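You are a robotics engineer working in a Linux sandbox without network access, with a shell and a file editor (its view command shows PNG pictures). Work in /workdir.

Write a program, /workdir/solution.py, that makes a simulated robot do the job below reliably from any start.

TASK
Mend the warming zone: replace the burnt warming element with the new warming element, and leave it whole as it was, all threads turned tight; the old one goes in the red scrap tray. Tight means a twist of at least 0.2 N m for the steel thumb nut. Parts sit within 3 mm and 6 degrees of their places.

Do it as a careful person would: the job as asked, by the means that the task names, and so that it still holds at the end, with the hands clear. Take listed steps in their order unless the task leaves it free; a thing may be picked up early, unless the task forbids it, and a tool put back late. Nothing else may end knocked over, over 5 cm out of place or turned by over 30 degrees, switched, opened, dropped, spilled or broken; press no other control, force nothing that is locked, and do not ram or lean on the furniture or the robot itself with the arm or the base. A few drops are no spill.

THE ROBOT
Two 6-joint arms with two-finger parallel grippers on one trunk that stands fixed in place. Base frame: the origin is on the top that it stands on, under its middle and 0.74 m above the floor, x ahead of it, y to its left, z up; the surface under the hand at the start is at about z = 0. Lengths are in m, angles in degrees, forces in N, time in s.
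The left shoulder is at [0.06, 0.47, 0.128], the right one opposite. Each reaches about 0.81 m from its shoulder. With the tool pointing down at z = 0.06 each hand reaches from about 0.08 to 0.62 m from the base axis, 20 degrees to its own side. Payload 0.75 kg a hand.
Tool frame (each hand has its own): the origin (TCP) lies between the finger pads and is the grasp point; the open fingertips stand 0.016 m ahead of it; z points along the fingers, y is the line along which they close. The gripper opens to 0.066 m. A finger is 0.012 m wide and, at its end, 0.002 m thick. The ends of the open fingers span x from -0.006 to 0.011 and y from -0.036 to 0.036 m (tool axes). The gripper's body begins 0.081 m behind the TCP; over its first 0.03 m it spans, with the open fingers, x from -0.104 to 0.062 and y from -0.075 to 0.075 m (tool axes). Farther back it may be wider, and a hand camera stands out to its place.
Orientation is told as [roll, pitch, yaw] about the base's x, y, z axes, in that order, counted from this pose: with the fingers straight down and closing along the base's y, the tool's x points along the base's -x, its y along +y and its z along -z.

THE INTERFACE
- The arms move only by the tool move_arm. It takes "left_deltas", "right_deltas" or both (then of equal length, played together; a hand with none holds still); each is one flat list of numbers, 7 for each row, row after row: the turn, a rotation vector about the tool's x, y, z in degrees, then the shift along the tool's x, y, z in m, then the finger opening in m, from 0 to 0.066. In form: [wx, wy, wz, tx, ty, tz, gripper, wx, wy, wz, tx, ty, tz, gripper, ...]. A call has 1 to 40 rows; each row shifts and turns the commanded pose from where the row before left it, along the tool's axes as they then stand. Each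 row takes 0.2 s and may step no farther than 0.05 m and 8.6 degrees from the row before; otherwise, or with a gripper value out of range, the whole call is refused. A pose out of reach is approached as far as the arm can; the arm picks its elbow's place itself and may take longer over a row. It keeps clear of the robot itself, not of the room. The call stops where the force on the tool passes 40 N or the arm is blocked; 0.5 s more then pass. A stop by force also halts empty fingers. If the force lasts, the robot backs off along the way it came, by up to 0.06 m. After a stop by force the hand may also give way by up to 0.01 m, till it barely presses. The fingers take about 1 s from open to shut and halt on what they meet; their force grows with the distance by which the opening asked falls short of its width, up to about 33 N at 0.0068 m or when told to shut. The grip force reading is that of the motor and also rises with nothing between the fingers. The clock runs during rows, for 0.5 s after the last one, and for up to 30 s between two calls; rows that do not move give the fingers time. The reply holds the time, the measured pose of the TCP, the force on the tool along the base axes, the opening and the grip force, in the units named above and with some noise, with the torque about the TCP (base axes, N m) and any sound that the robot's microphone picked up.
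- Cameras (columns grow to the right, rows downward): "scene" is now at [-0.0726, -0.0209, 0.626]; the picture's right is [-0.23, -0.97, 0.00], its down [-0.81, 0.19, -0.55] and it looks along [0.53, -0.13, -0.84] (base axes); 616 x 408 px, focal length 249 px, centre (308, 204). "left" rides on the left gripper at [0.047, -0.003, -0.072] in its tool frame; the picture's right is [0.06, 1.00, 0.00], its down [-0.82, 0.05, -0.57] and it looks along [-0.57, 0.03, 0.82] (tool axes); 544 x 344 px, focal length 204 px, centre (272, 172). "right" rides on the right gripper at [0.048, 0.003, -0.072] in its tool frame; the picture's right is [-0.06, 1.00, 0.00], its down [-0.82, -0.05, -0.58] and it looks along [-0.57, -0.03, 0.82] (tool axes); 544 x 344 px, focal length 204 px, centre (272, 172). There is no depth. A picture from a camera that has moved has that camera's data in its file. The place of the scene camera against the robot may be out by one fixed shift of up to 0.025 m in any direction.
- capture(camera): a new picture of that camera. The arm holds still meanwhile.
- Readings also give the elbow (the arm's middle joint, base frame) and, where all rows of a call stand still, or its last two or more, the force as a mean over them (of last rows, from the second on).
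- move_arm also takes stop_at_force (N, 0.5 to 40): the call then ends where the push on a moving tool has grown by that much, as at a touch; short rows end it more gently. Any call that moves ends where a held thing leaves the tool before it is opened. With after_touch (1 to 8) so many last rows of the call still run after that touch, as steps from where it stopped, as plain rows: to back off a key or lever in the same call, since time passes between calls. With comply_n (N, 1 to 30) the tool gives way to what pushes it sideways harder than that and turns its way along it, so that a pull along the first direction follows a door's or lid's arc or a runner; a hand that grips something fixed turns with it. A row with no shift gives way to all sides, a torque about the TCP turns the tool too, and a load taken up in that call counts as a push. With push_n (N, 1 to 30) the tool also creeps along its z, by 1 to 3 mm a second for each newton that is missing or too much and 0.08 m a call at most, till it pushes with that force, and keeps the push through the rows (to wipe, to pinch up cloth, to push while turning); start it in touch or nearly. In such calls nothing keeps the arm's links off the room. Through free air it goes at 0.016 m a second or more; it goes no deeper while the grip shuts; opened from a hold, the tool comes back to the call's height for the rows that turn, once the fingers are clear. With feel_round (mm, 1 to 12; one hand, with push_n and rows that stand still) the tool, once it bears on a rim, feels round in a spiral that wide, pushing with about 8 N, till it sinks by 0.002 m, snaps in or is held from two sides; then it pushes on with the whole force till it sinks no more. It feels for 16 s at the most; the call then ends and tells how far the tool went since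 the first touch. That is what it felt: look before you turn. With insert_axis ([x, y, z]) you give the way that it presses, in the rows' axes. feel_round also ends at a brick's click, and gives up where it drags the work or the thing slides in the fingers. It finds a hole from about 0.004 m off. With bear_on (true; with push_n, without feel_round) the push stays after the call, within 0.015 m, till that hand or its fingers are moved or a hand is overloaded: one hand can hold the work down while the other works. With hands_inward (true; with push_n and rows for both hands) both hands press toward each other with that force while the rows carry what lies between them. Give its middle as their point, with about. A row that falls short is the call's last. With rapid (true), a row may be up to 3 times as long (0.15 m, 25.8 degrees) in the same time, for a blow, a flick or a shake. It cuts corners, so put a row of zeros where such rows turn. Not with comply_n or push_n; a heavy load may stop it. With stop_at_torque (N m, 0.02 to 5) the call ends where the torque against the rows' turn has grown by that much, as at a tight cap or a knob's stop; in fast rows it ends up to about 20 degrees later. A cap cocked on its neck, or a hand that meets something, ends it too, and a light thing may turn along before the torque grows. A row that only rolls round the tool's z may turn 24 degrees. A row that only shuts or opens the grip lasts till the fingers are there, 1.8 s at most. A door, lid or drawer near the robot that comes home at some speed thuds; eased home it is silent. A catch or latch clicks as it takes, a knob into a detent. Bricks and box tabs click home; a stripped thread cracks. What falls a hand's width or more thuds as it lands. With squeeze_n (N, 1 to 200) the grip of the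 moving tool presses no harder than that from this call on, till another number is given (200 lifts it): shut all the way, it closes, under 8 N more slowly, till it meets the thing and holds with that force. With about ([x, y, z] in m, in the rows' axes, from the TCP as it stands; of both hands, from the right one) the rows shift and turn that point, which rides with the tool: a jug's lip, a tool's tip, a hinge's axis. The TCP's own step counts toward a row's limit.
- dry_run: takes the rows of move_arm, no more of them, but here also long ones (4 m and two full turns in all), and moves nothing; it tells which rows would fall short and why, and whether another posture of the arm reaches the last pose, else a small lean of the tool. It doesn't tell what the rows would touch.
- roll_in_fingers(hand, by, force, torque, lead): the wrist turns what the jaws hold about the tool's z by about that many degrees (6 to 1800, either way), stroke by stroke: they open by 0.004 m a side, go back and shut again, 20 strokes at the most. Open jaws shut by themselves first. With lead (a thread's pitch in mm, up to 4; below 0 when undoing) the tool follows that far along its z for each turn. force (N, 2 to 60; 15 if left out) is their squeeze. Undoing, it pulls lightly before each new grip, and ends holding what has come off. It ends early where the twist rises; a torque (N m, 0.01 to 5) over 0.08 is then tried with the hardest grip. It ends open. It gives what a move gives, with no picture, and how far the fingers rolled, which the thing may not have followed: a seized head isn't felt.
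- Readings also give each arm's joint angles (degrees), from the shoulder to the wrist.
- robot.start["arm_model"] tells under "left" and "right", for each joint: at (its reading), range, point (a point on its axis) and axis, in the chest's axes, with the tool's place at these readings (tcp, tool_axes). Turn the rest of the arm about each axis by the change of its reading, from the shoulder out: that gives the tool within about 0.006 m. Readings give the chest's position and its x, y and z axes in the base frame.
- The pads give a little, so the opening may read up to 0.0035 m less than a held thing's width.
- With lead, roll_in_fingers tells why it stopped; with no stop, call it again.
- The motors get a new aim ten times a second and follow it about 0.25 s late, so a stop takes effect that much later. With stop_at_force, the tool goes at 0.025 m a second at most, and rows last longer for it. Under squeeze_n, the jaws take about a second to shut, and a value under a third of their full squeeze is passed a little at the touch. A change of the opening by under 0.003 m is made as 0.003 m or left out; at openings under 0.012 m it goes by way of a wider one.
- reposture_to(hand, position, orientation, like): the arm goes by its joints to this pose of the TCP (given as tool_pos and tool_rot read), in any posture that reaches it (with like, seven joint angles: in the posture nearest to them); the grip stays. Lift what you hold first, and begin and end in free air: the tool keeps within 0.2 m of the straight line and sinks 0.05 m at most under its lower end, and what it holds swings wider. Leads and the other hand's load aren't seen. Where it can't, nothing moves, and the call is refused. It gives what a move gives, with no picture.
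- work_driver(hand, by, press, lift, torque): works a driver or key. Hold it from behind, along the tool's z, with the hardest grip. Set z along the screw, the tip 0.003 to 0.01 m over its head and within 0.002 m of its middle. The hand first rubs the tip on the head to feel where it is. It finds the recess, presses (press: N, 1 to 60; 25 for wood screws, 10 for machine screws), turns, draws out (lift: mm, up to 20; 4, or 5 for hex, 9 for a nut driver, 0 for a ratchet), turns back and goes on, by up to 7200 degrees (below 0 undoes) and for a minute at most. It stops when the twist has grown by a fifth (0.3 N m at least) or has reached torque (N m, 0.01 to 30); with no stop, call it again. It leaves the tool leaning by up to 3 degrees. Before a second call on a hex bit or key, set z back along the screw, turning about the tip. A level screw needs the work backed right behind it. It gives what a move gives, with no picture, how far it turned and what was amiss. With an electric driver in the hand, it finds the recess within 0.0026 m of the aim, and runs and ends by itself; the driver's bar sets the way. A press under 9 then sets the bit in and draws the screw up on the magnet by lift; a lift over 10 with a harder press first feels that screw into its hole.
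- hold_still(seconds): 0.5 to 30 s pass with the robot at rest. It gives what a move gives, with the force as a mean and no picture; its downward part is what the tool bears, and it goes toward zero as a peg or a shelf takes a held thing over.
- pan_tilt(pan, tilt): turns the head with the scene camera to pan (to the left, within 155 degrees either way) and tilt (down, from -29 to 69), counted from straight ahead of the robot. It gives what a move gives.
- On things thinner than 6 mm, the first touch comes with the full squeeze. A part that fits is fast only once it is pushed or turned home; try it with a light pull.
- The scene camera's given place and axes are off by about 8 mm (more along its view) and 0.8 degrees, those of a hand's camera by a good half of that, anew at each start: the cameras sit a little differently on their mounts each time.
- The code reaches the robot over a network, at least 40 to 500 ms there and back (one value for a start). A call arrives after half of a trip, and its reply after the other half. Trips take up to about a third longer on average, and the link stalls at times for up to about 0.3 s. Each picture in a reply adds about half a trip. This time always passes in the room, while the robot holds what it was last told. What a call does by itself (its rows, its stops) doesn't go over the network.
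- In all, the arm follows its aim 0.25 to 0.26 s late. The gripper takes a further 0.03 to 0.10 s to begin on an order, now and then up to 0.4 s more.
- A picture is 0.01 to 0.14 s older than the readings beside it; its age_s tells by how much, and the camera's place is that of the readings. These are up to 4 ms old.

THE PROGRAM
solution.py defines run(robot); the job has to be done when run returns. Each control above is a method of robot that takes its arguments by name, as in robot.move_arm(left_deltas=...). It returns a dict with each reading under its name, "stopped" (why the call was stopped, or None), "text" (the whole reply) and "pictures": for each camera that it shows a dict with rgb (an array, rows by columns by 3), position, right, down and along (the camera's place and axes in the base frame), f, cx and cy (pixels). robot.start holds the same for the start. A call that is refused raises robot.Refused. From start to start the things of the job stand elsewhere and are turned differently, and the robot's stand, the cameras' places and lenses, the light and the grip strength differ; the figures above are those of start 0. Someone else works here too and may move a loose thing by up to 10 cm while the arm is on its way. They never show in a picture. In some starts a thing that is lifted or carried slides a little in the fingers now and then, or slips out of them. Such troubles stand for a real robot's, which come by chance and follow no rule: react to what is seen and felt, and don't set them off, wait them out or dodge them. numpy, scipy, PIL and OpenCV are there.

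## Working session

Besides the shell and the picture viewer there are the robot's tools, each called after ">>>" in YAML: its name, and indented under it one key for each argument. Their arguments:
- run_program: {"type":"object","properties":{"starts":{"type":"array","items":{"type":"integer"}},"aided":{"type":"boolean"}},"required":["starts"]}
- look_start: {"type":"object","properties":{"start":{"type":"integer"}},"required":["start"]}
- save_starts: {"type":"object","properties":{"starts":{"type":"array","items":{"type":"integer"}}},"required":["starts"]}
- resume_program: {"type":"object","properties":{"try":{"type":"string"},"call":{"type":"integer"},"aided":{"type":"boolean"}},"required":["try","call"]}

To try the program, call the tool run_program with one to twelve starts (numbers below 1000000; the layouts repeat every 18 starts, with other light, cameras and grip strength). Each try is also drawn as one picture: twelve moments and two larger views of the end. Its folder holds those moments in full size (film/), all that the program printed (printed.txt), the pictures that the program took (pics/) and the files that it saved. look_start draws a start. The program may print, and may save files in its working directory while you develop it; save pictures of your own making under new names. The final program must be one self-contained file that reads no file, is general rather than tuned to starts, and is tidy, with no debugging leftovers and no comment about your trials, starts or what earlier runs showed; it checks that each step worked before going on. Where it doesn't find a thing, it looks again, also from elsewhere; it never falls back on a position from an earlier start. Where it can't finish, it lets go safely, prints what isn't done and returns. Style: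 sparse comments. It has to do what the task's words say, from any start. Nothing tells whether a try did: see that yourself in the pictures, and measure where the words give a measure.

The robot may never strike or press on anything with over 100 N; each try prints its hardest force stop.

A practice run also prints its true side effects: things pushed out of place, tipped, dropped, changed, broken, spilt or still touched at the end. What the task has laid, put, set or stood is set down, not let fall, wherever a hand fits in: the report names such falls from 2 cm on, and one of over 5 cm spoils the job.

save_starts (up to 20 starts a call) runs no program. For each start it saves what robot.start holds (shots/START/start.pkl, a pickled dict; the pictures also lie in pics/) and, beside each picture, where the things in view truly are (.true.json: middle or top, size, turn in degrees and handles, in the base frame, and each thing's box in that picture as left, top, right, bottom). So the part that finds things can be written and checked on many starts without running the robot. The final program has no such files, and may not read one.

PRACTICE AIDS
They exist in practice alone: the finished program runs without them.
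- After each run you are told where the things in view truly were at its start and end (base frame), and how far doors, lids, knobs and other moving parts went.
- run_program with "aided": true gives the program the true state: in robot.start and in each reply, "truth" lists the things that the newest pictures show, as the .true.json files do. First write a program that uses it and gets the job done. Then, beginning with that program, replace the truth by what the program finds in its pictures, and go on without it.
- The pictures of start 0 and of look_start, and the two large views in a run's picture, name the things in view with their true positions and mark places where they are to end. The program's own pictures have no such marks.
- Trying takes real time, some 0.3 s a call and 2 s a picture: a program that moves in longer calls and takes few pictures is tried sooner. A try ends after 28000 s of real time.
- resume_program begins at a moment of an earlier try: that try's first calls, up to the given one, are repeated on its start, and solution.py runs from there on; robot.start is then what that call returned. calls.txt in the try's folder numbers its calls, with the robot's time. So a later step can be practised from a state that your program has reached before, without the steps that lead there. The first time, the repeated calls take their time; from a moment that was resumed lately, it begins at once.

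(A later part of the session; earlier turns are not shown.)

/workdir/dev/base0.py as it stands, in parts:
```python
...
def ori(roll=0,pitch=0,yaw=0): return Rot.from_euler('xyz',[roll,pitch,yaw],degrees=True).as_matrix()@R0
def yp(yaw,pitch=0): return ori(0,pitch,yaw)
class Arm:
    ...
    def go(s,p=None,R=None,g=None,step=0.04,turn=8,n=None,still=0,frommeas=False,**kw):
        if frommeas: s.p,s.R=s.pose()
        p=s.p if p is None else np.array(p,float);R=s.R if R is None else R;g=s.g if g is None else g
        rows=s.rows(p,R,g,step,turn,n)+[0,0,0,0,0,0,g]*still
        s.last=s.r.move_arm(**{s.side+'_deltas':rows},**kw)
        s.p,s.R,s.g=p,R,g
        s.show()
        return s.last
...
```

>>> run_program:
  starts: [0]
  aided: true

```text
start 0: the program ran to its end; ended at 51 s after 39 calls; force stops 2, the hardest at 45 N; side effects: none; picture: runs/002_start0/film.png
truly, at the start (base frame, m): new warming element middle [0.198, 0.26, 0.015], turned -35.0 degrees; hold-down clamp middle [0.283, 0.096, 0.049], turned -90.0 degrees; hold-down clamp middle [0.283, -0.066, 0.049], turned 90.0 degrees; heat limiter middle [0.299, 0.015, 0.041], turned -90.0 degrees; steel thumb nut middle [0.283, 0.11, 0.062], turned -90.0 degrees; steel thumb nut middle [0.283, -0.08, 0.062], turned -90.0 degrees; burnt warming element middle [0.275, 0.015, 0.029], turned -90.0 degrees; red scrap tray top [0.304, -0.334, 0.004], turned -107.0 degrees; warming zone leaflet middle [0.524, 0.049, 0.133], turned -89.0 degrees; red scrap tray middle [0.304, -0.334, 0.015], turned -107.0 degrees
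truly, at the end (base frame, m): new warming element middle [0.198, 0.26, 0.015], turned -35.0 degrees; hold-down clamp middle [0.283, 0.096, 0.049], turned -90.0 degrees; hold-down clamp middle [0.283, -0.066, 0.049], turned 90.0 degrees; heat limiter middle [0.299, 0.012, 0.042], turned -88.0 degrees; steel thumb nut middle [0.283, 0.11, 0.062], turned -48.0 degrees; steel thumb nut middle [0.283, -0.08, 0.062], turned -90.0 degrees; burnt warming element middle [0.275, 0.015, 0.029], turned -90.0 degrees; red scrap tray top [0.304, -0.334, 0.004], turned -107.0 degrees; red scrap tray middle [0.304, -0.334, 0.015], turned -107.0 degrees; white burner switch middle [0.237, -0.561, 0.026], turned -97.0 degrees; white burner switch middle [0.332, -0.56, 0.026], turned -84.0 degrees; brown burner switch middle [0.237, -0.645, 0.026], turned -86.0 degrees; brown burner switch middle [0.332, -0.645, 0.026], turned -93.0 degrees; lamp holder middle [0.413, -0.635, 0.01], turned -90.0 degrees
r the stop); the commanded pose is now the measured one []
 left t 21.2 cmd [0.283 0.15  0.1  ] err mm [ 18.6 -49.  -25.9] rot [0.4 0.8 0. ] F [0.2, -8.0, -0.8] M [-0.04, -0.03, 0.08] w 0.0659 0.0 q [56.6, 21.5, 0.0, 90.3, 0.4, 69.0, -33.6] None []
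 left t 23.4 cmd [0.36 0.07 0.09] err mm [ 19.7 -45.4 -10.4] rot [-0.7 -0.3 -0.4] F [-4.6, 7.2, -1.0] M [-0.1, -0.05, 0.02] w 0.0659 0.0 q [54.3, 42.7, 0.0, 52.8, 0.1, 83.8, -36.2] None []
 left t 25.8 cmd [0.2  0.07 0.09] err mm [142.1 -34.9 -26.6] rot [ 0.4 -2.9  0.6] F [-3.4, 7.5, -1.8] M [-0.16, -0.07, 0.0] w 0.0659 0.1 q [58.1, 35.7, 0.0, 68.6, -2.8, 74.6, -30.7] stopped in row 4 (left hand): the force on the tool passed its limit at 45 N (the readings are from after the stop); the commanded pose is now the measured one []
 left t 29.9 cmd [0.3  0.15 0.2 ] err mm [135.  -36.1 -37.1] rot [ 1.3 -1.1 -0.1] F [-1.0, 0.6, -2.3] M [-0.1, -0.17, -0.02] w 0.0659 0.1 q [44.2, 34.3, 0.0, 51.8, -1.7, 94.0, 44.0] None []
 left t 31.9 cmd [0.42 0.18 0.22] err mm [134.8 -39.5 -34. ] rot [ 1.1 -0.2  0. ] F [6.0, -6.5, 1.8] M [0.06, 0.13, 0.0] w 0.0659 0.1 q [41.2, 30.9, 0.0, 60.3, -25.8, 64.0, 47.2] None []
 left t 34.3 cmd [0.42 0.09 0.22] err mm [136.2 -31.3 -18.9] rot [ 0.2 -2.   0.6] F [-3.9, 4.5, -1.8] M [-0.06, -0.05, -0.02] w 0.0659 0.0 q [47.7, 53.5, 0.0, 16.6, -26.9, 84.2, 44.7] None []
 left t 36.2 cmd [0.42 0.   0.22] err mm [135.9  58.  -17.1] rot [-0.1 -2.2  0.7] F [-2.1, 4.0, -0.5] M [-0.12, -0.1, -0.04] w 0.0659 0.0 q [47.8, 54.1, 0.0, 15.1, -26.9, 84.7, 44.6] None []
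 left t 38.1 cmd [ 0.42 -0.09  0.22] err mm [135.4 146.5 -17.9] rot [ 0.  -2.1  0.6] F [-3.0, 2.6, -0.3] M [-0.14, -0.06, -0.06] w 0.0659 0.2 q [47.9, 54.4, 0.0, 14.7, -26.9, 84.9, 44.6] None []
 left t 40.5 cmd [ 0.39 -0.09  0.13] err mm [138.8 143.5  -4.4] rot [-1.4 -3.7  0.8] F [1.0, -5.5, 11.4] M [-0.23, 0.11, -0.06] w 0.0659 0.1 q [50.3, 40.6, 0.0, 56.2, -33.1, 60.2, 62.4] None []
 left t 42.9 cmd [0.39 0.04 0.13] err mm [139.2 143.8 -37.4] rot [ 0.8 -0.8  0.8] F [5.2, -5.1, -0.7] M [0.01, 0.11, 0.06] w 0.0659 0.0 q [39.5, 25.1, 0.0, 88.4, -34.2, 43.4, 60.4] None []
 left t 45.4 cmd [0.39 0.16 0.13] err mm [136.1 143.4 -34.9] rot [ 0.7 -0.8  0.8] F [5.1, -3.2, -2.2] M [0.09, 0.09, 0.04] w 0.0659 0.1 q [25.9, 13.5, 0.0, 106.2, -31.0, 31.5, 49.0] None []
 left t 48.6 cmd [0.25 0.35 0.24] err mm [127.7 142.7 -37.2] rot [-0.6 -1.   0.4] F [0.6, 0.8, -3.5] M [0.02, -0.11, -0.02] w 0.0659 0.0 q [-4.5, -8.1, 0.0, 104.0, 0.7, 83.2, -4.2] None []
```

```bash
cd /workdir; ls runs runs/002_start0 runs/002_start0/pics; head -60 runs/002_start0/printed.txt | cut -c1-330; head -20 runs/002_start0/calls.txt | cut -c1-200
```

```text
runs:
002_start0

runs/002_start0:
calls.txt
film
film.png
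pics
printed.txt
solution.py

runs/002_start0/pics:
000_left.json
000_left.png
000_right.json
000_right.png
000_scene.json
000_scene.png
008_left.json
008_left.png
010_left.json
010_left.png
013_left.json
013_left.png
015_left.json
015_left.png
017_left.json
017_left.png
020_left.json
020_left.png
023_left.json
023_left.png
025_left.json
025_left.png
029_left.json
029_left.png
031_left.json
031_left.png
034_left.json
034_left.png
036_left.json
036_left.png
038_left.json
038_left.png
041_left.json
041_left.png
043_left.json
043_left.png
047_scene.json
047_scene.png
 right t 1.9 cmd [ 0.25 -0.35  0.24] err mm [ 3.   3.4 -3.7] rot [ 0.2  0.1 -0. ] F [3.3, 2.5, 2.1] M [0.02, -0.15, -0.04] w 0.0659 0.1 q [32.6, -24.2, 0.0, 112.3, 0.0, 92.5, 32.4] None []
t: 1.9
left_tool_pos: [0.3225, 0.1463, 0.2384]
left_tool_rot: [0.4, 0.4, -0.2]
left_force: [-0.9, 3.3, -1.6]
left_moment: [-0.14, -0.08, 0.0]
left_gripper_width: 0.0659
left_grasp_force: 0.0
left_joint angles: [50.9, 11.9, 0.0, 72.6, 0.1, 96.1, 50.7]
left_elbow: [0.1362, 0.3769, 0.4089]
right_tool_pos: [0.253, -0.3466, 0.2363]
right_tool_rot: [-0.3, 0.5, 0.1]
right_force: [3.3, 2.5, 2.1]
right_moment: [0.02, -0.15, -0.04]
right_gripper_width: 0.0659
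right_grasp_force: 0.1
right_joint angles: [32.6, -24.2, 0.0, 112.3, 0.0, 92.5, 32.4]
right_elbow: [0.002, -0.5069, 0.426]
right joints allow a turn about the tool's z of: [140.0, -200.0]
chest position: [0.0002, 0.0001, 0.1281]
chest axes: [[1.0, 0.0, 0.0], [0.0, 1.0, 0.0], [0.0, 0.0, 1.0]]
head pan, tilt: [-13.5, 56.6]
 right t 3.1 cmd [ 0.25 -0.35  0.24] err mm [ 2.2  1.8 -4.2] rot [ 0.2  0.2 -0.1] F [4.5, 3.8, 1.6] M [0.03, -0.09, -0.03] w 0.0659 0.1 q [32.3, -24.4, 0.0, 112.6, 0.0, 92.6, 32.2] None []
 right t 4.3 cmd [ 0.25 -0.35  0.24] err mm [ 2.   1.7 -4.3] rot [ 0.1  0.2 -0.1] F [4.6, 2.5, 1.0] M [0.03, -0.1, -0.03] w 0.0659 0.0 q [32.3, -24.5, 0.0, 112.6, 0.0, 92.6, 32.2] None []
 left t 6.0 cmd [0.3   0.015 0.16 ] err mm [-0.4  2.1  6. ] rot [-0.  -0.3 -0.1] F [-4.2, 8.2, -4.0] M [-0.11, -0.1, 0.0] w 0.0659 0.1 q [62.1, 33.3, 0.0, 52.9, -0.1, 94.2, 61.8] None []
t: 6.0
left_tool_pos: [0.2996, 0.0171, 0.166]
left_tool_rot: [0.4, 0.1, -0.3]
left_force: [-4.2, 8.2, -4.0]
left_moment: [-0.11, -0.1, 0.0]
left_gripper_width: 0.0659
left_grasp_force: 0.1
left_joint angles: [62.1, 33.3, 0.0, 52.9, -0.1, 94.2, 61.8]
left_elbow: [0.1598, 0.2802, 0.3462]
right_tool_pos: [0.2518, -0.3485, 0.2356]
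right_tool_rot: [-0.4, 0.6, 0.0]
right_force: [4.2, 1.5, 1.2]
right_moment: [0.02, -0.1, -0.04]
right_gripper_width: 0.0659
right_grasp_force: 0.1
right_joint angles: [32.3, -24.5, 0.0, 112.7, 0.1, 92.6, 32.2]
right_elbow: [0.0011, -0.507, 0.4259]
left joints allow a turn about the tool's z of: [230.0, -110.0]
chest position: [0.0002, 0.0001, 0.1281]
chest axes: [[1.0, 0.0, 0.0], [0.0, 1.0, 0.0], [0.0, 0.0, 1.0]]
head pan, tilt: [-13.5, 56.6]
 left t 7.2 cmd [0.3   0.015 0.16 ] err mm [0.  1.  5.8] rot [-0.1 -0.3  0. ] F [-3.6, 7.7, -3.4] M [-0.14, -0.07, -0.05] w 0.0659 0.0 q [62.2, 33.6, 0.0, 52.5, -0.1, 94.3, 61.9] None []
 left t 8.4 cmd [0.3   0.015 0.16 ] err mm [0.  0.8 5.8] rot [-0.1 -0.3  0. ] F [-4.0, 7.3, -1.7] M [-0.14, -0.02, 0.0] w 0.0659 0.0 q [62.2, 33.6, 0.0, 52.4, -0.1, 94.3, 61.9] None []
taken
 left t 10.4 cmd [0.25  0.015 0.12 ] err mm [  2.4   0.3 -11.8] rot [ 1.9  0.4 -0. ] F [3.5, -8.7, -0.2] M [0.11, 0.06, -0.06] w 0.0659 0.1 q [67.1, 31.1, 0.0, 67.8, -0.1, 83.6, 66.9] None []
 left t 12.5 cmd [0.22  0.015 0.09 ] err mm [  1.3   1.  -13.8] rot [ 1.9  0.2 -0. ] F [2.4, -8.8, -1.1] M [0.12, 0.09, 0.0] w 0.0659 0.0 q [70.5, 30.1, 0.0, 75.9, -0.1, 76.5, 70.3] None []
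 left t 14.7 cmd [0.32  0.015 0.09 ] err mm [-0.1  1.7  2. ] rot [-0.1 -0.3  0.1] F [-3.6, 7.5, -0.7] M [-0.14, -0.09, 0.02] w 0.0659 0.0 q [60.2, 36.5, 0.0, 61.5, 0.0, 82.3, 60.0] None []
 left t 17.1 cmd [0.27 0.11 0.1 ] err mm [ 21.3 -42.8 -12. ] rot [-0.6 -0.3 -0.4] F [-2.6, 6.0, -1.3] M [-0.1, -0.1, -0.01] w 0.0608 0.0 q [60.1, 24.3, 0.0, 83.0, 0.2, 72.6, 59.3] stopped in row 3 (left hand): the force on the tool passed its limit at 40 N (the readings are from after the stop); the commanded pose is now the mea
 left t 21.2 cmd [0.283 0.15  0.1  ] err mm [ 18.6 -49.  -25.9] rot [0.4 0.8 0. ] F [0.2, -8.0, -0.8] M [-0.04, -0.03, 0.08] w 0.0659 0.0 q [56.6, 21.5, 0.0, 90.3, 0.4, 69.0, -33.6] None []
 left t 23.4 cmd [0.36 0.07 0.09] err mm [ 19.7 -45.4 -10.4] rot [-0.7 -0.3 -0.4] F [-4.6, 7.2, -1.0] M [-0.1, -0.05, 0.02] w 0.0659 0.0 q [54.3, 42.7, 0.0, 52.8, 0.1, 83.8, -36.2] None []
 left t 25.8 cmd [0.2  0.07 0.09] err mm [142.1 -34.9 -26.6] rot [ 0.4 -2.9  0.6] F [-3.4, 7.5, -1.8] M [-0.16, -0.07, 0.0] w 0.0659 0.1 q [58.1, 35.7, 0.0, 68.6, -2.8, 74.6, -30.7] stopped in row 4 (left hand): the force on the tool passed its limit at 45 N (the readings are from after the stop); the commanded pose is now the m
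 left t 29.9 cmd [0.3  0.15 0.2 ] err mm [135.  -36.1 -37.1] rot [ 1.3 -1.1 -0.1] F [-1.0, 0.6, -2.3] M [-0.1, -0.17, -0.02] w 0.0659 0.1 q [44.2, 34.3, 0.0, 51.8, -1.7, 94.0, 44.0] None []
 left t 31.9 cmd [0.42 0.18 0.22] err mm [134.8 -39.5 -34. ] rot [ 1.1 -0.2  0. ] F [6.0, -6.5, 1.8] M [0.06, 0.13, 0.0] w 0.0659 0.1 q [41.2, 30.9, 0.0, 60.3, -25.8, 64.0, 47.2] None []
 left t 34.3 cmd [0.42 0.09 0.22] err mm [136.2 -31.3 -18.9] rot [ 0.2 -2.   0.6] F [-3.9, 4.5, -1.8] M [-0.06, -0.05, -0.02] w 0.0659 0.0 q [47.7, 53.5, 0.0, 16.6, -26.9, 84.2, 44.7] None []
 left t 36.2 cmd [0.42 0.   0.22] err mm [135.9  58.  -17.1] rot [-0.1 -2.2  0.7] F [-2.1, 4.0, -0.5] M [-0.12, -0.1, -0.04] w 0.0659 0.0 q [47.8, 54.1, 0.0, 15.1, -26.9, 84.7, 44.6] None []
1 1.9 s move_arm
2 3.1 s move_arm
3 4.3 s move_arm
4 6.0 s move_arm
5 7.2 s move_arm
6 8.4 s move_arm
7 8.9 s capture
8 10.4 s move_arm
9 10.9 s capture
10 12.5 s move_arm
11 12.9 s capture
12 14.7 s move_arm
13 15.2 s capture
14 17.1 s move_arm
15 17.6 s capture
16 21.2 s move_arm
17 21.7 s capture
18 23.4 s move_arm
19 23.9 s capture
20 25.8 s move_arm
```

```bash
cd /workdir; cat > dev/mont.py <<'EOF'
import sys
from PIL import Image, ImageDraw
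# mont.py out cols scale files...
out,cols,sc=sys.argv[1],int(sys.argv[2]),float(sys.argv[3]);fs=sys.argv[4:]
ims=[Image.open(f).convert('RGB') for f in fs]
w=int(max(i.width for i in ims)*sc);h=int(max(i.height for i in ims)*sc)
W=Image.new('RGB',(w*cols,h*((len(ims)+cols-1)//cols)))
for j,(i,f) in enumerate(zip(ims,fs)):
    i=i.resize((int(i.width*sc),int(i.height*sc)),Image.LANCZOS);ImageDraw.Draw(i).text((3,3),f[-28:],fill=(255,255,0))
    W.paste(i,(w*(j%cols),h*(j//cols)))
W.save(out)
EOF
P=runs/002_start0/pics; python3 dev/mont.py /tmp/a.png 2 1.8 $P/008_left.png $P/010_left.png $P/013_left.png $P/015_left.png;  python3 dev/mont.py /tmp/b.png 2 1.8 $P/017_left.png $P/020_left.png $P/023_left.png $P/025_left.png
```

```text
(no output)
```

View /tmp/a.png

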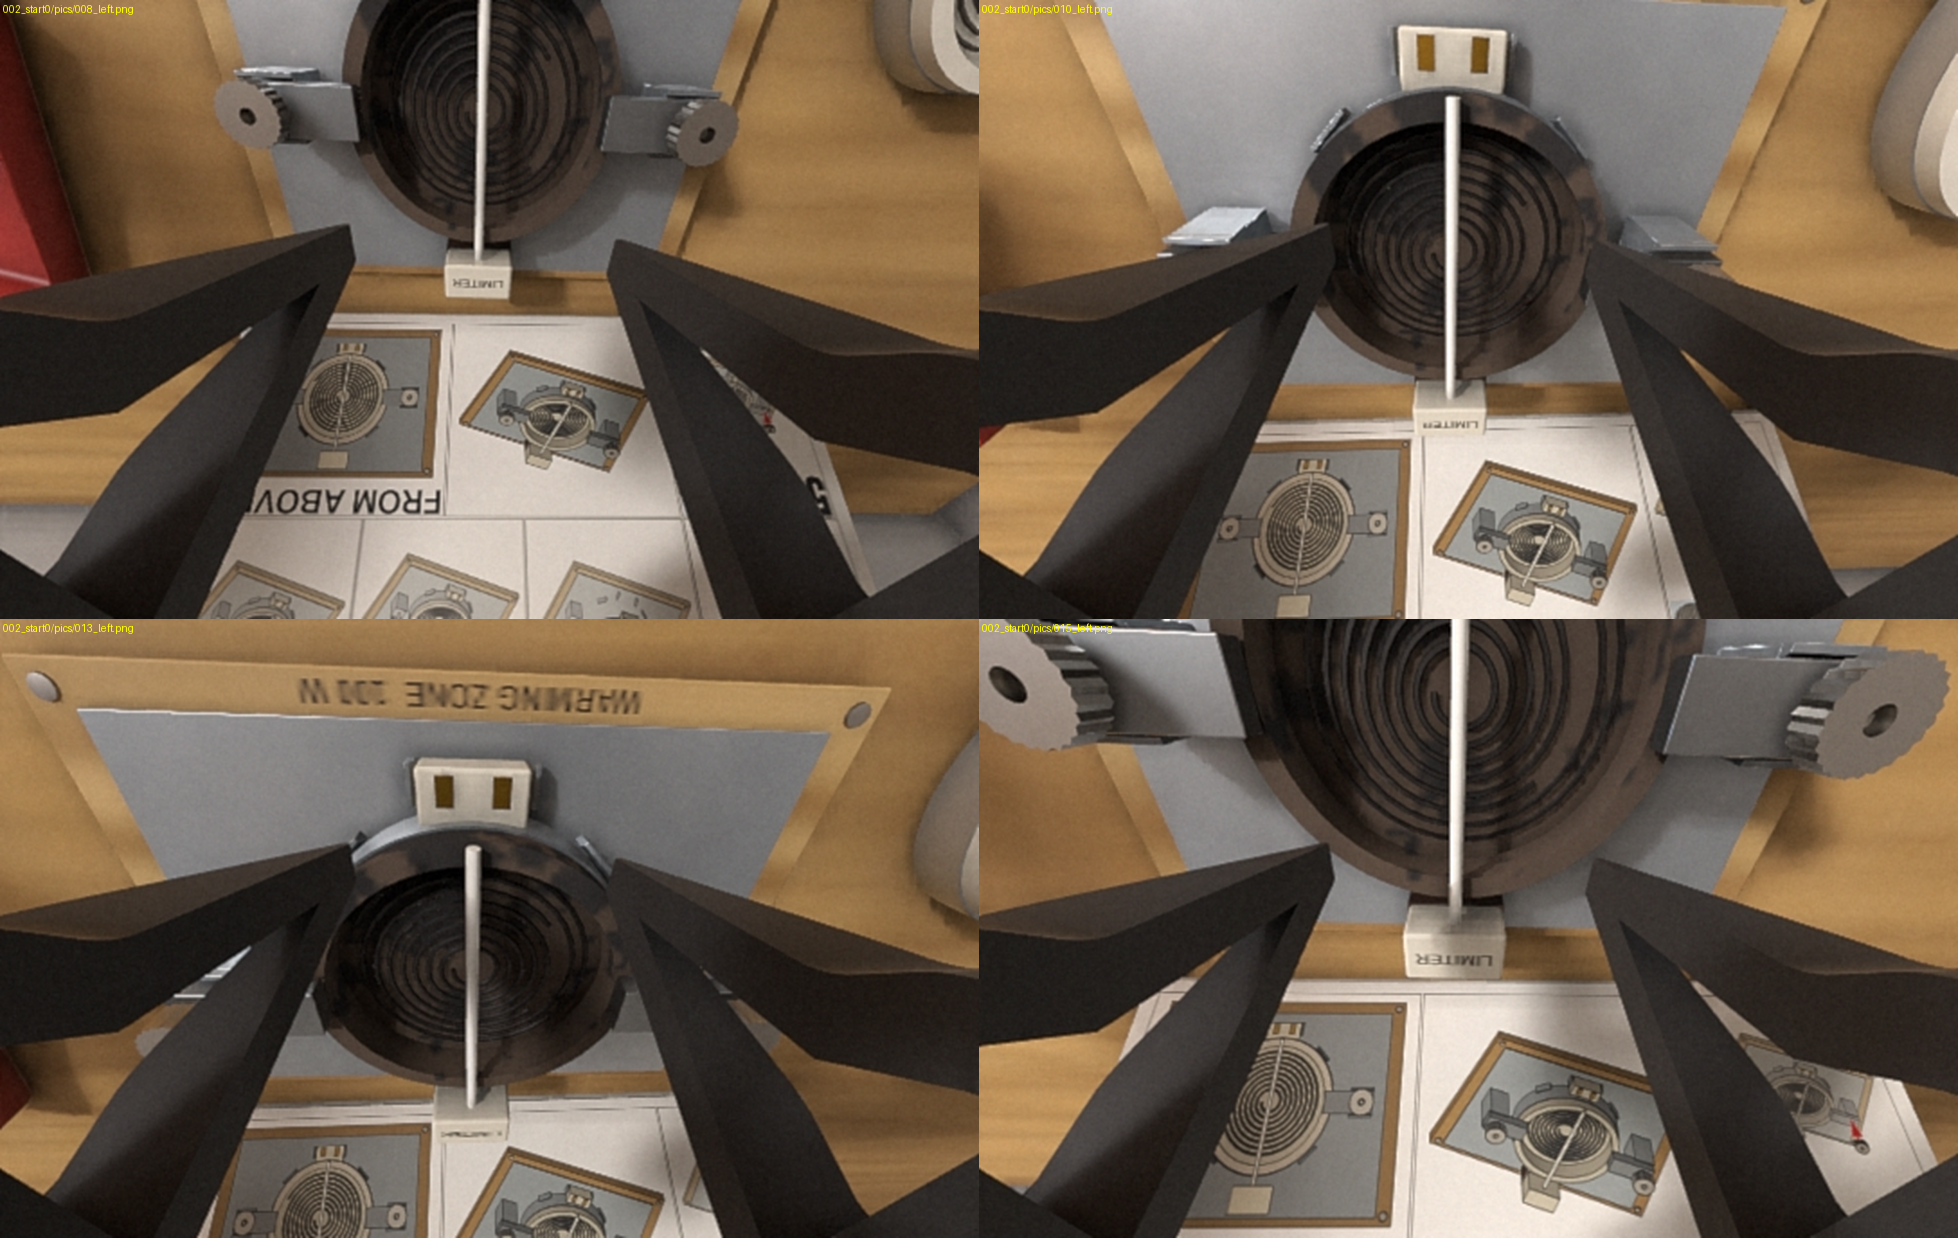

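View /tmp/b.png

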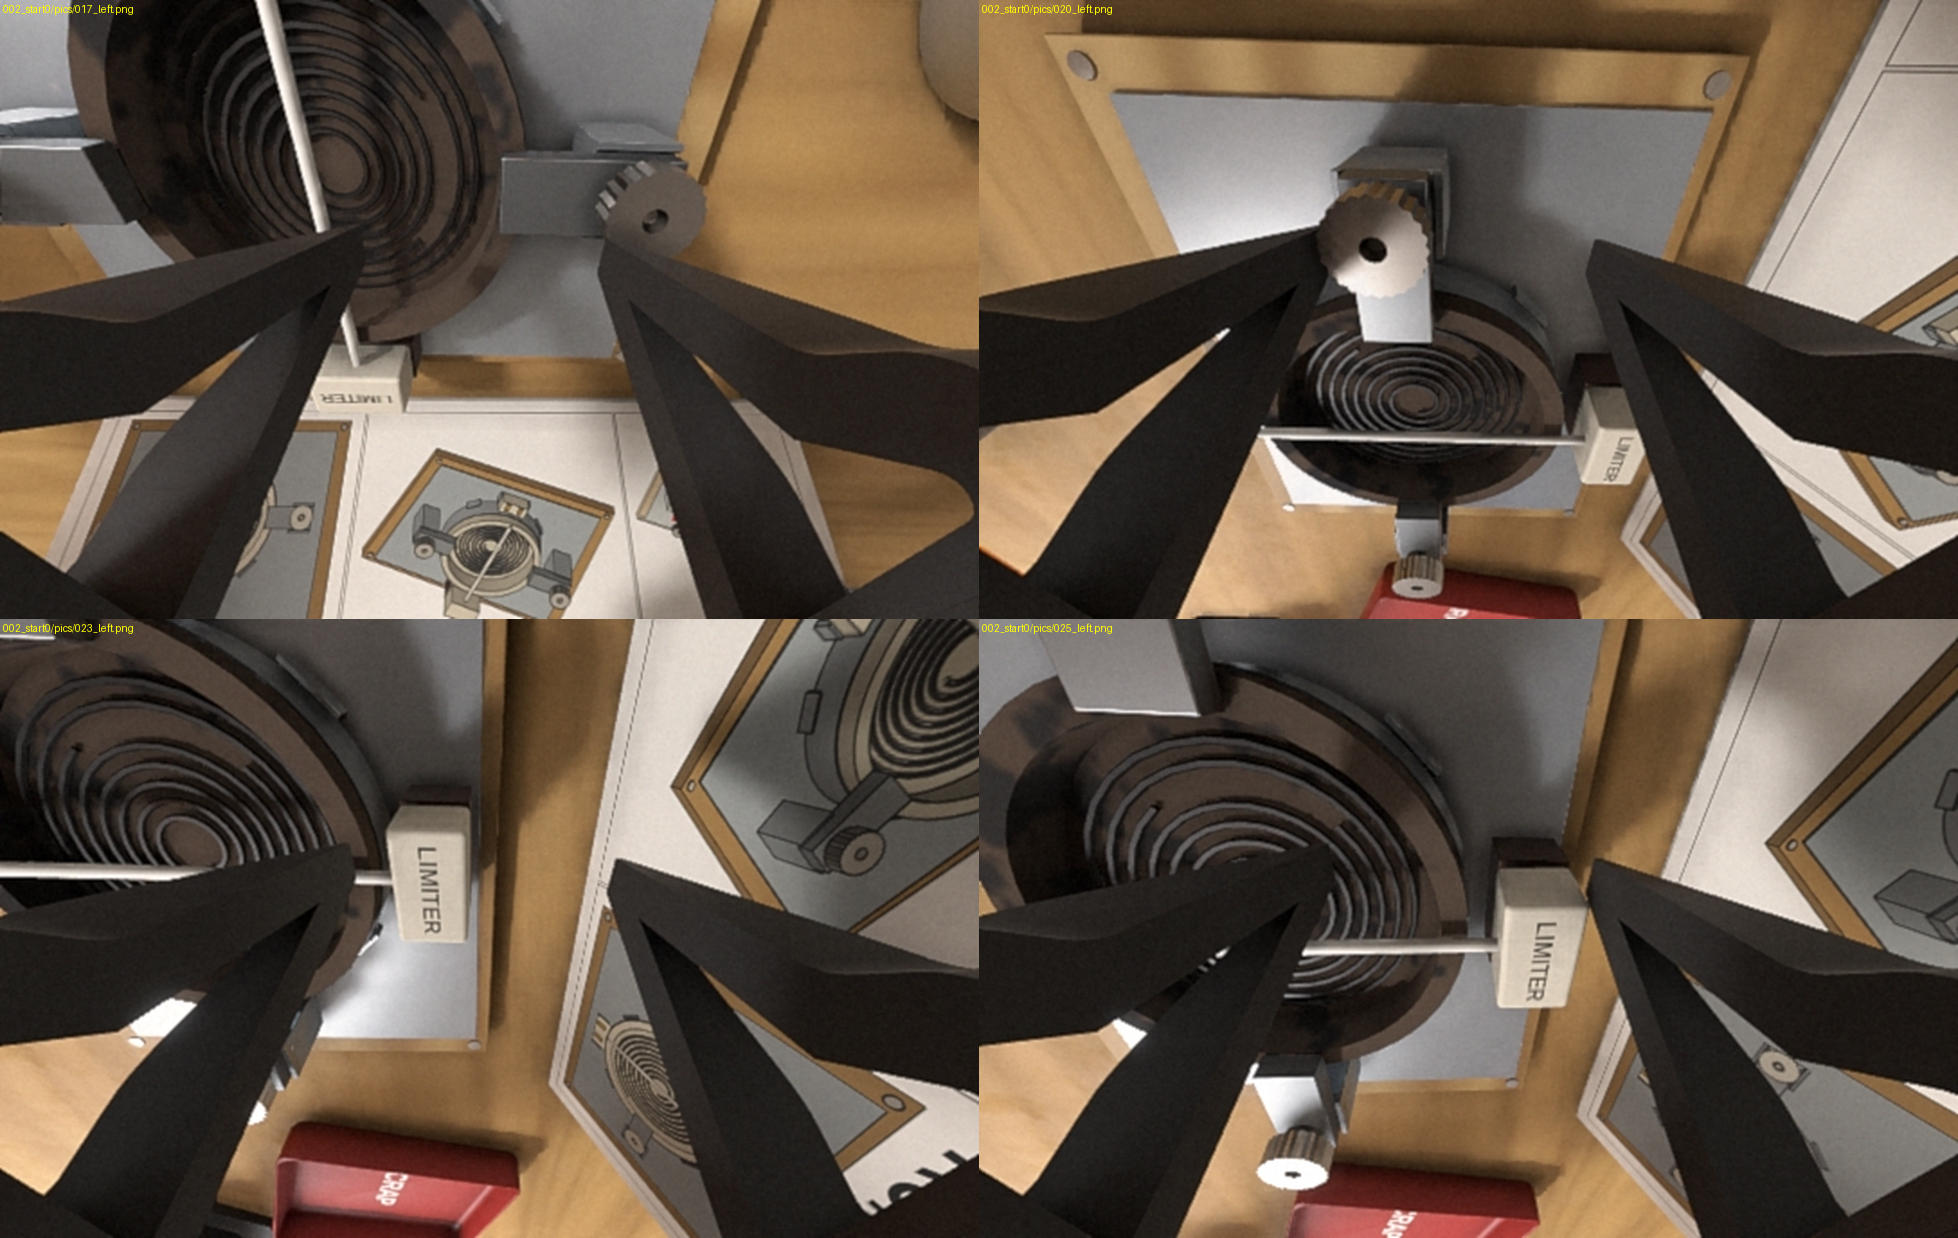

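```bash
cd /workdir; P=runs/002_start0/pics; python3 dev/mont.py /tmp/a.png 3 1.2 $P/029_left.png $P/031_left.png $P/034_left.png $P/038_left.png $P/041_left.png $P/047_scene.png; python3 -c "
from PIL import Image
Image.open('/tmp/a.png').rotate(180).save('/tmp/a.png')"
```

```text
(no output)
```

View /tmp/a.png

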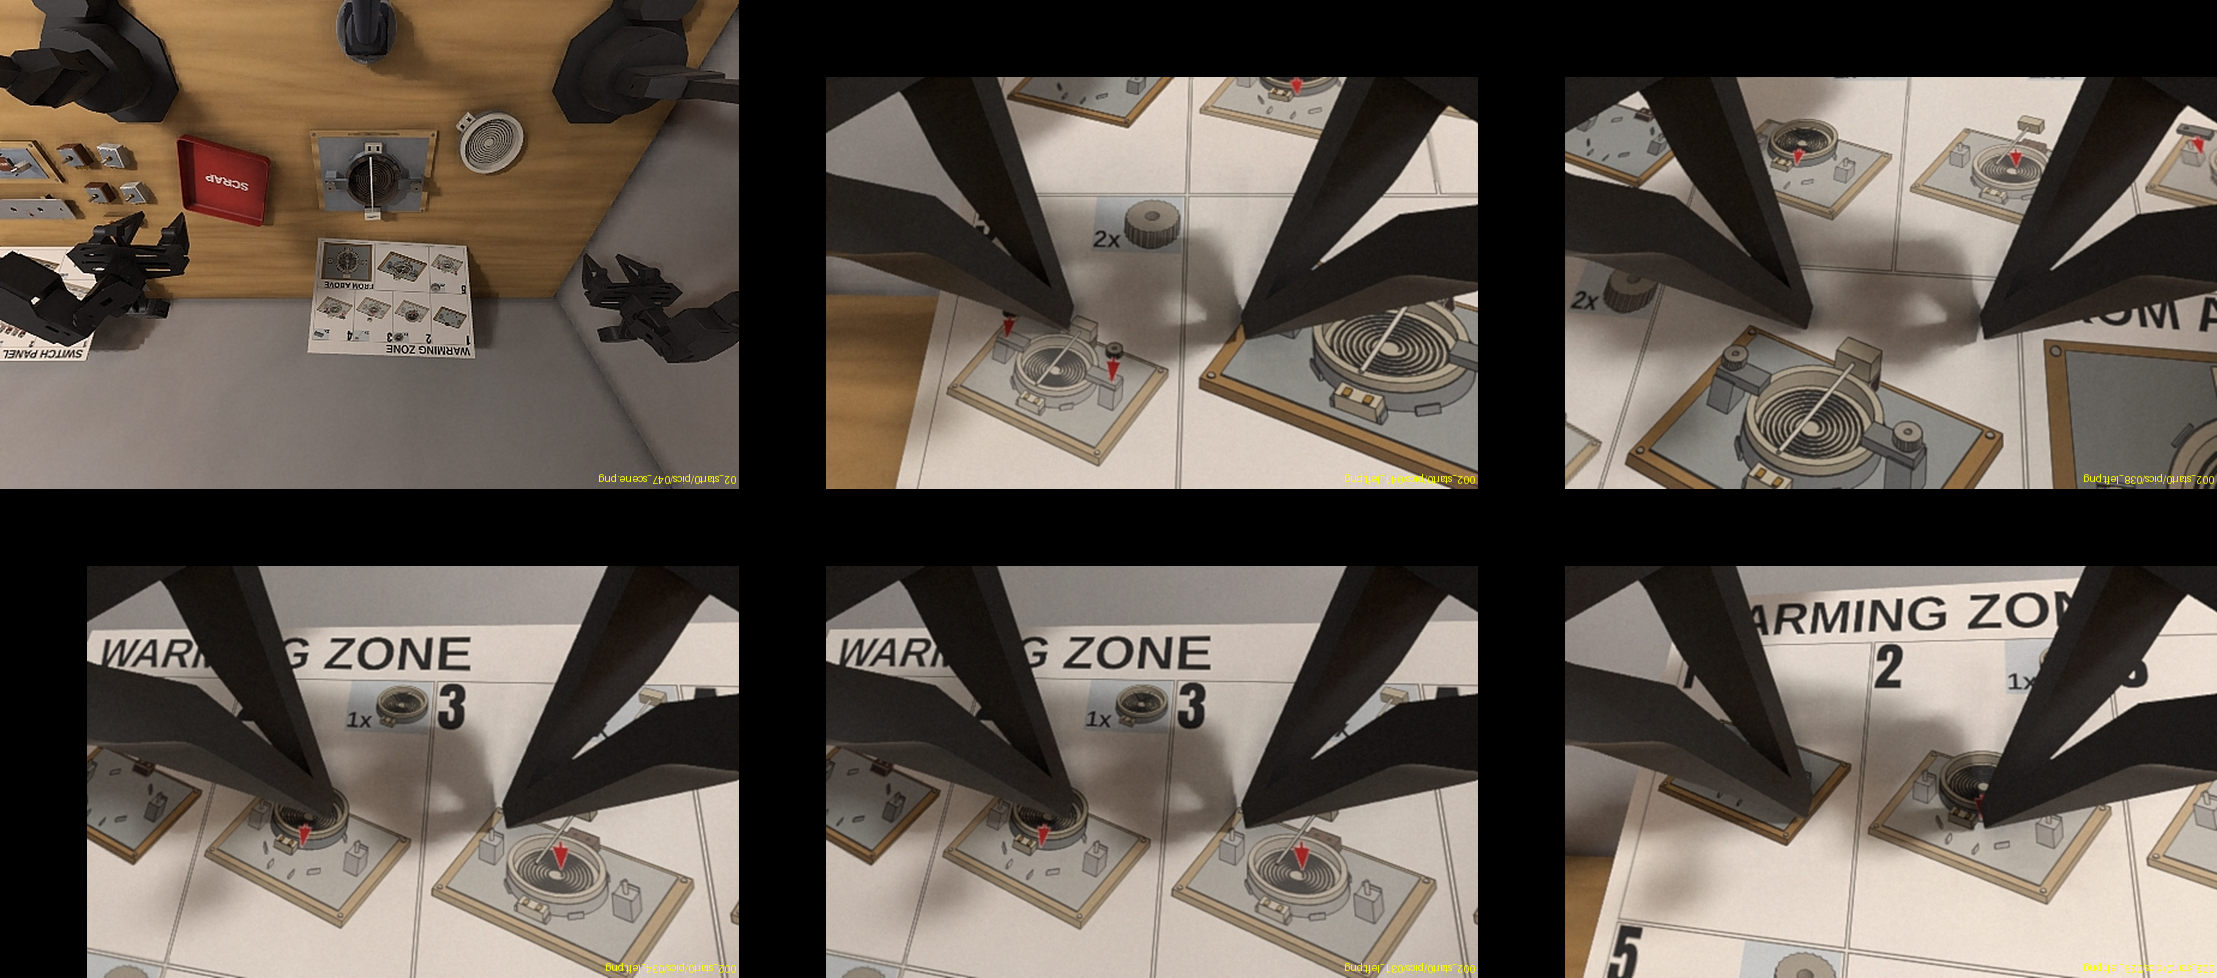

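```bash
cd /workdir && cat > dev/logger.py <<'EOF'
import pickle as _pk, cv2 as _cv
class Logged:
    def __init__(s,robot):
        s._r=robot;s.start=robot.start;s.Refused=robot.Refused;s.log=[('start',{},s._pack(robot.start))];s.n=0
    def _pack(s,r):
        r=dict(r);r['pictures']={k:{**v,'rgb':_cv.imencode('.png',v['rgb'])[1]} for k,v in r.get('pictures',{}).items()};return r
    def note(s,tag,data): s.log.append(('note',tag,data))
    def __getattr__(s,name):
        f=getattr(s._r,name)
        def g(**kw):
            s.n+=1
            r=f(**kw);s.log.append((name,kw,{**s._pack(r),'call':s.n}));return r
        return g
    def save(s): _pk.dump(s.log,open('log.pkl','wb'))
def run(robot):
    r=Logged(robot)
    try: main(r)
    finally: r.save()
EOF
cat dev/base0.py dev/logger.py > solution.py; cat >> solution.py <<'EOF'
def main(robot):
    L=Arm(robot,'left');R=Arm(robot,'right')
    Arm.show=lambda s,tag='':robot.note('cmd',(s.side,s.p.copy(),s.R.copy()))
    print(robot.dry_run(left_deltas=[0,0,0,0,0,0,0.066])['text'])
    print(robot.dry_run(left_deltas=[0,0,0,-0.5,0,0,0.066])['text'])
    R.go([0.25,-0.35,0.24],yp(0))
    def shots(A,lst):
        for p,Rr in lst:
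            A.go(p,Rr,still=2);robot.capture(camera=A.side)
            assert not A.last['stopped']
    def ident(A,c):
        c=np.array(c)
        A.go(c,yp(0),still=3)
        for ax in range(3):
            for d in [4,8,12,16,20,24,20,16,12,8,4,0,-4,-8,-12,-8,-4,0]:
                A.go(c+np.eye(3)[ax]*d*1e-3,still=2)
        for e in [(2,0,0),(4,0,0),(2,0,0),(0,0,0),(0,2,0),(0,4,0),(0,2,0),(0,0,0),(0,0,2),(0,0,4),(0,0,2),(0,0,0)]:
            A.go(c,ori(*e),still=2)
    ident(L,[0.283,0.11,0.15])
    shots(L,[([0.26,0.015,0.17],yp(0)),([0.24,0.06,0.14],yp(-20)),([0.283,0.08,0.15],yp(-90)),([0.283,0.11,0.12],yp(-90)),([0.283,0.11,0.12],yp(-50)),([0.283,0.11,0.12],yp(0)),([0.283,0.11,0.12],yp(50)),([0.283,0.11,0.12],yp(-140)),([0.33,0.03,0.14],yp(-180)),([0.283,0.18,0.14],yp(-90,-35)),([0.283,0.16,0.07],yp(-90,-45)),([0.283,0.16,0.14],yp(-90,-35)),([0.22,0.11,0.14],yp(0,-35)),([0.23,0.11,0.07],yp(0,-45)),([0.22,0.11,0.15],yp(0,0))])
    L.go([0.13,0.15,0.12],yp(-150))
    for g in (0.066,0.05,0.038,0.026,0.012,0.0):
        L.go(g=g,still=5);robot.capture(camera='left')
    L.go([0.25,0.35,0.24],yp(0),g=0.066)
    ident(R,[0.283,-0.08,0.15])
    shots(R,[([0.26,0.015,0.17],yp(0)),([0.24,-0.03,0.14],yp(20)),([0.283,-0.05,0.15],yp(90)),([0.283,-0.08,0.12],yp(90)),([0.283,-0.08,0.12],yp(50)),([0.283,-0.08,0.12],yp(0)),([0.283,-0.08,0.12],yp(-50)),([0.283,-0.08,0.12],yp(140)),([0.33,0.0,0.14],yp(180)),([0.35,-0.06,0.15],yp(90,-35)),([0.36,-0.04,0.10],yp(90,-35)),([0.35,-0.06,0.15],yp(90,-35))])
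    R.go([0.13,-0.15,0.12],yp(150))
    for g in (0.066,0.05,0.038,0.026,0.012,0.0):
        R.go(g=g,still=5);robot.capture(camera='right')
    R.go([0.25,-0.35,0.24],yp(0),g=0.066)
    print(R.last.get('truth'))
EOF
```

```text
(no output)
```

>>> run_program:
  starts: [0]
  aided: true

```text
start 0: the program ran to its end; ended at 349 s after 219 calls; force stops 0; side effects: none; picture: runs/003_start0/film.png
truly, at the start (base frame, m): new warming element middle [0.198, 0.26, 0.015], turned -35.0 degrees; hold-down clamp middle [0.283, 0.096, 0.049], turned -90.0 degrees; hold-down clamp middle [0.283, -0.066, 0.049], turned 90.0 degrees; heat limiter middle [0.299, 0.015, 0.041], turned -90.0 degrees; steel thumb nut middle [0.283, 0.11, 0.062], turned -90.0 degrees; steel thumb nut middle [0.283, -0.08, 0.062], turned -90.0 degrees; burnt warming element middle [0.275, 0.015, 0.029], turned -90.0 degrees; red scrap tray top [0.304, -0.334, 0.004], turned -107.0 degrees; warming zone leaflet middle [0.524, 0.049, 0.133], turned -89.0 degrees; red scrap tray middle [0.304, -0.334, 0.015], turned -107.0 degrees
truly, at the end (base frame, m): new warming element middle [0.198, 0.26, 0.015], turned -35.0 degrees; hold-down clamp middle [0.283, 0.096, 0.049], turned -90.0 degrees; hold-down clamp middle [0.283, -0.066, 0.049], turned 90.0 degrees; heat limiter middle [0.299, 0.015, 0.041], turned -90.0 degrees; steel thumb nut middle [0.283, 0.11, 0.062], turned -86.0 degrees; steel thumb nut middle [0.283, -0.08, 0.062], turned -90.0 degrees; burnt warming element middle [0.275, 0.015, 0.029], turned -90.0 degrees; red scrap tray top [0.304, -0.334, 0.004], turned -107.0 degrees; warming zone leaflet middle [0.524, 0.049, 0.133], turned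 -89.0 degrees; red scrap tray middle [0.304, -0.334, 0.015], turned -107.0 degrees
every row is in reach
left hand would fall short: row 1 (row 1: the arm is stretched; short by 0.355 m and 0.0 degrees; no clear posture reaches the last pose from here)
[{'name': 'new warming element', 'centre': [0.198, 0.26, 0.015], 'size': [0.13, 0.146, 0.03], 'yaw': -35.0, 'tilt': 0, 'foot_top_z': [0.0, 0.03]}, {'name': 'hold-down clamp', 'centre': [0.283, 0.096, 0.049], 'size': [0.051, 0.022, 0.01], 'yaw': -90.0, 'tilt': 0, 'foot_top_z': [0.044, 0.054]}, {'name': 'hold-down clamp', 'centre': [0.283, -0.066, 0.049], 'size': [0.051, 0.022, 0.01], 'yaw': 90.0, 'tilt': 0, 'foot_top_z': [0.044, 0.054]}, {'name': 'heat limiter', 'centre': [0.299, 0.015, 0.041], 'size': [0.038, 0.158, 0.031], 'yaw': -90.0, 'tilt': 0, 'foot_top_z': [0.025, 0.056]}, {'name': 'steel thumb nut', 'centre': [0.283, 0.11, 0.062], 'size': [0.026, 0.026, 0.015], 'yaw': -86.0, 'tilt': 0, 'foot_top_z': [0.054, 0.069]}, {'name': 'steel thumb nut', 'centre': [0.283, -0.08, 0.062], 'size': [0.026, 0.026, 0.015], 'yaw': -90.0, 'tilt': 0, 'foot_top_z': [0.054, 0.069]}, {'name': 'burnt warming element', 'centre': [0.275, 0.015, 0.029], 'size': [0.13, 0.146, 0.03], 'yaw': -90.0, 'tilt': 0, 'foot_top_z': [0.014, 0.044]}, {'name': 'red scrap tray', 'top': [0.304, -0.334, 0.004], 'size': [0.18, 0.18], 'yaw': -107.0}, {'name': 'warming zone leaflet', 'centre': [0.524, 0.049, 0.133], 'size': [0.42, 0.193, 0.265], 'yaw': -89.0, 'tilt': 0, 'foot_top_z': [0.0, 0.265]}, {'name': 'red scrap tray', 'centre': [0.304, -0.334, 0.015], 'size': [0.19, 0.19, 0.03], 'yaw': -107.0, 'tilt': 0, 'foot_top_z': [0.0, 0.03]}]
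```

```bash
cd /workdir; ls runs/003_start0; head -c 1500 runs/003_start0/printed.txt
```

```text
calls.txt
film
film.png
log.pkl
pics
printed.txt
solution.py
every row is in reach
left hand would fall short: row 1 (row 1: the arm is stretched; short by 0.355 m and 0.0 degrees; no clear posture reaches the last pose from here)
[{'name': 'new warming element', 'centre': [0.198, 0.26, 0.015], 'size': [0.13, 0.146, 0.03], 'yaw': -35.0, 'tilt': 0, 'foot_top_z': [0.0, 0.03]}, {'name': 'hold-down clamp', 'centre': [0.283, 0.096, 0.049], 'size': [0.051, 0.022, 0.01], 'yaw': -90.0, 'tilt': 0, 'foot_top_z': [0.044, 0.054]}, {'name': 'hold-down clamp', 'centre': [0.283, -0.066, 0.049], 'size': [0.051, 0.022, 0.01], 'yaw': 90.0, 'tilt': 0, 'foot_top_z': [0.044, 0.054]}, {'name': 'heat limiter', 'centre': [0.299, 0.015, 0.041], 'size': [0.038, 0.158, 0.031], 'yaw': -90.0, 'tilt': 0, 'foot_top_z': [0.025, 0.056]}, {'name': 'steel thumb nut', 'centre': [0.283, 0.11, 0.062], 'size': [0.026, 0.026, 0.015], 'yaw': -86.0, 'tilt': 0, 'foot_top_z': [0.054, 0.069]}, {'name': 'steel thumb nut', 'centre': [0.283, -0.08, 0.062], 'size': [0.026, 0.026, 0.015], 'yaw': -90.0, 'tilt': 0, 'foot_top_z': [0.054, 0.069]}, {'name': 'burnt warming element', 'centre': [0.275, 0.015, 0.029], 'size': [0.13, 0.146, 0.03], 'yaw': -90.0, 'tilt': 0, 'foot_top_z': [0.014, 0.044]}, {'name': 'red scrap tray', 'top': [0.304, -0.334, 0.004], 'size': [0.18, 0.18], 'yaw': -107.0}, {'name': 'warming zone leaflet', 'centre': [0.524, 0.049, 0.133], 'size': [0.42, 0.193, 0.265], 'yaw': -89.0, 'tilt': 0, 'foot_top_z': [0.0, 0.265]}, {'name': 'red scrap tray', 'centre': [0.304, -0.334
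```

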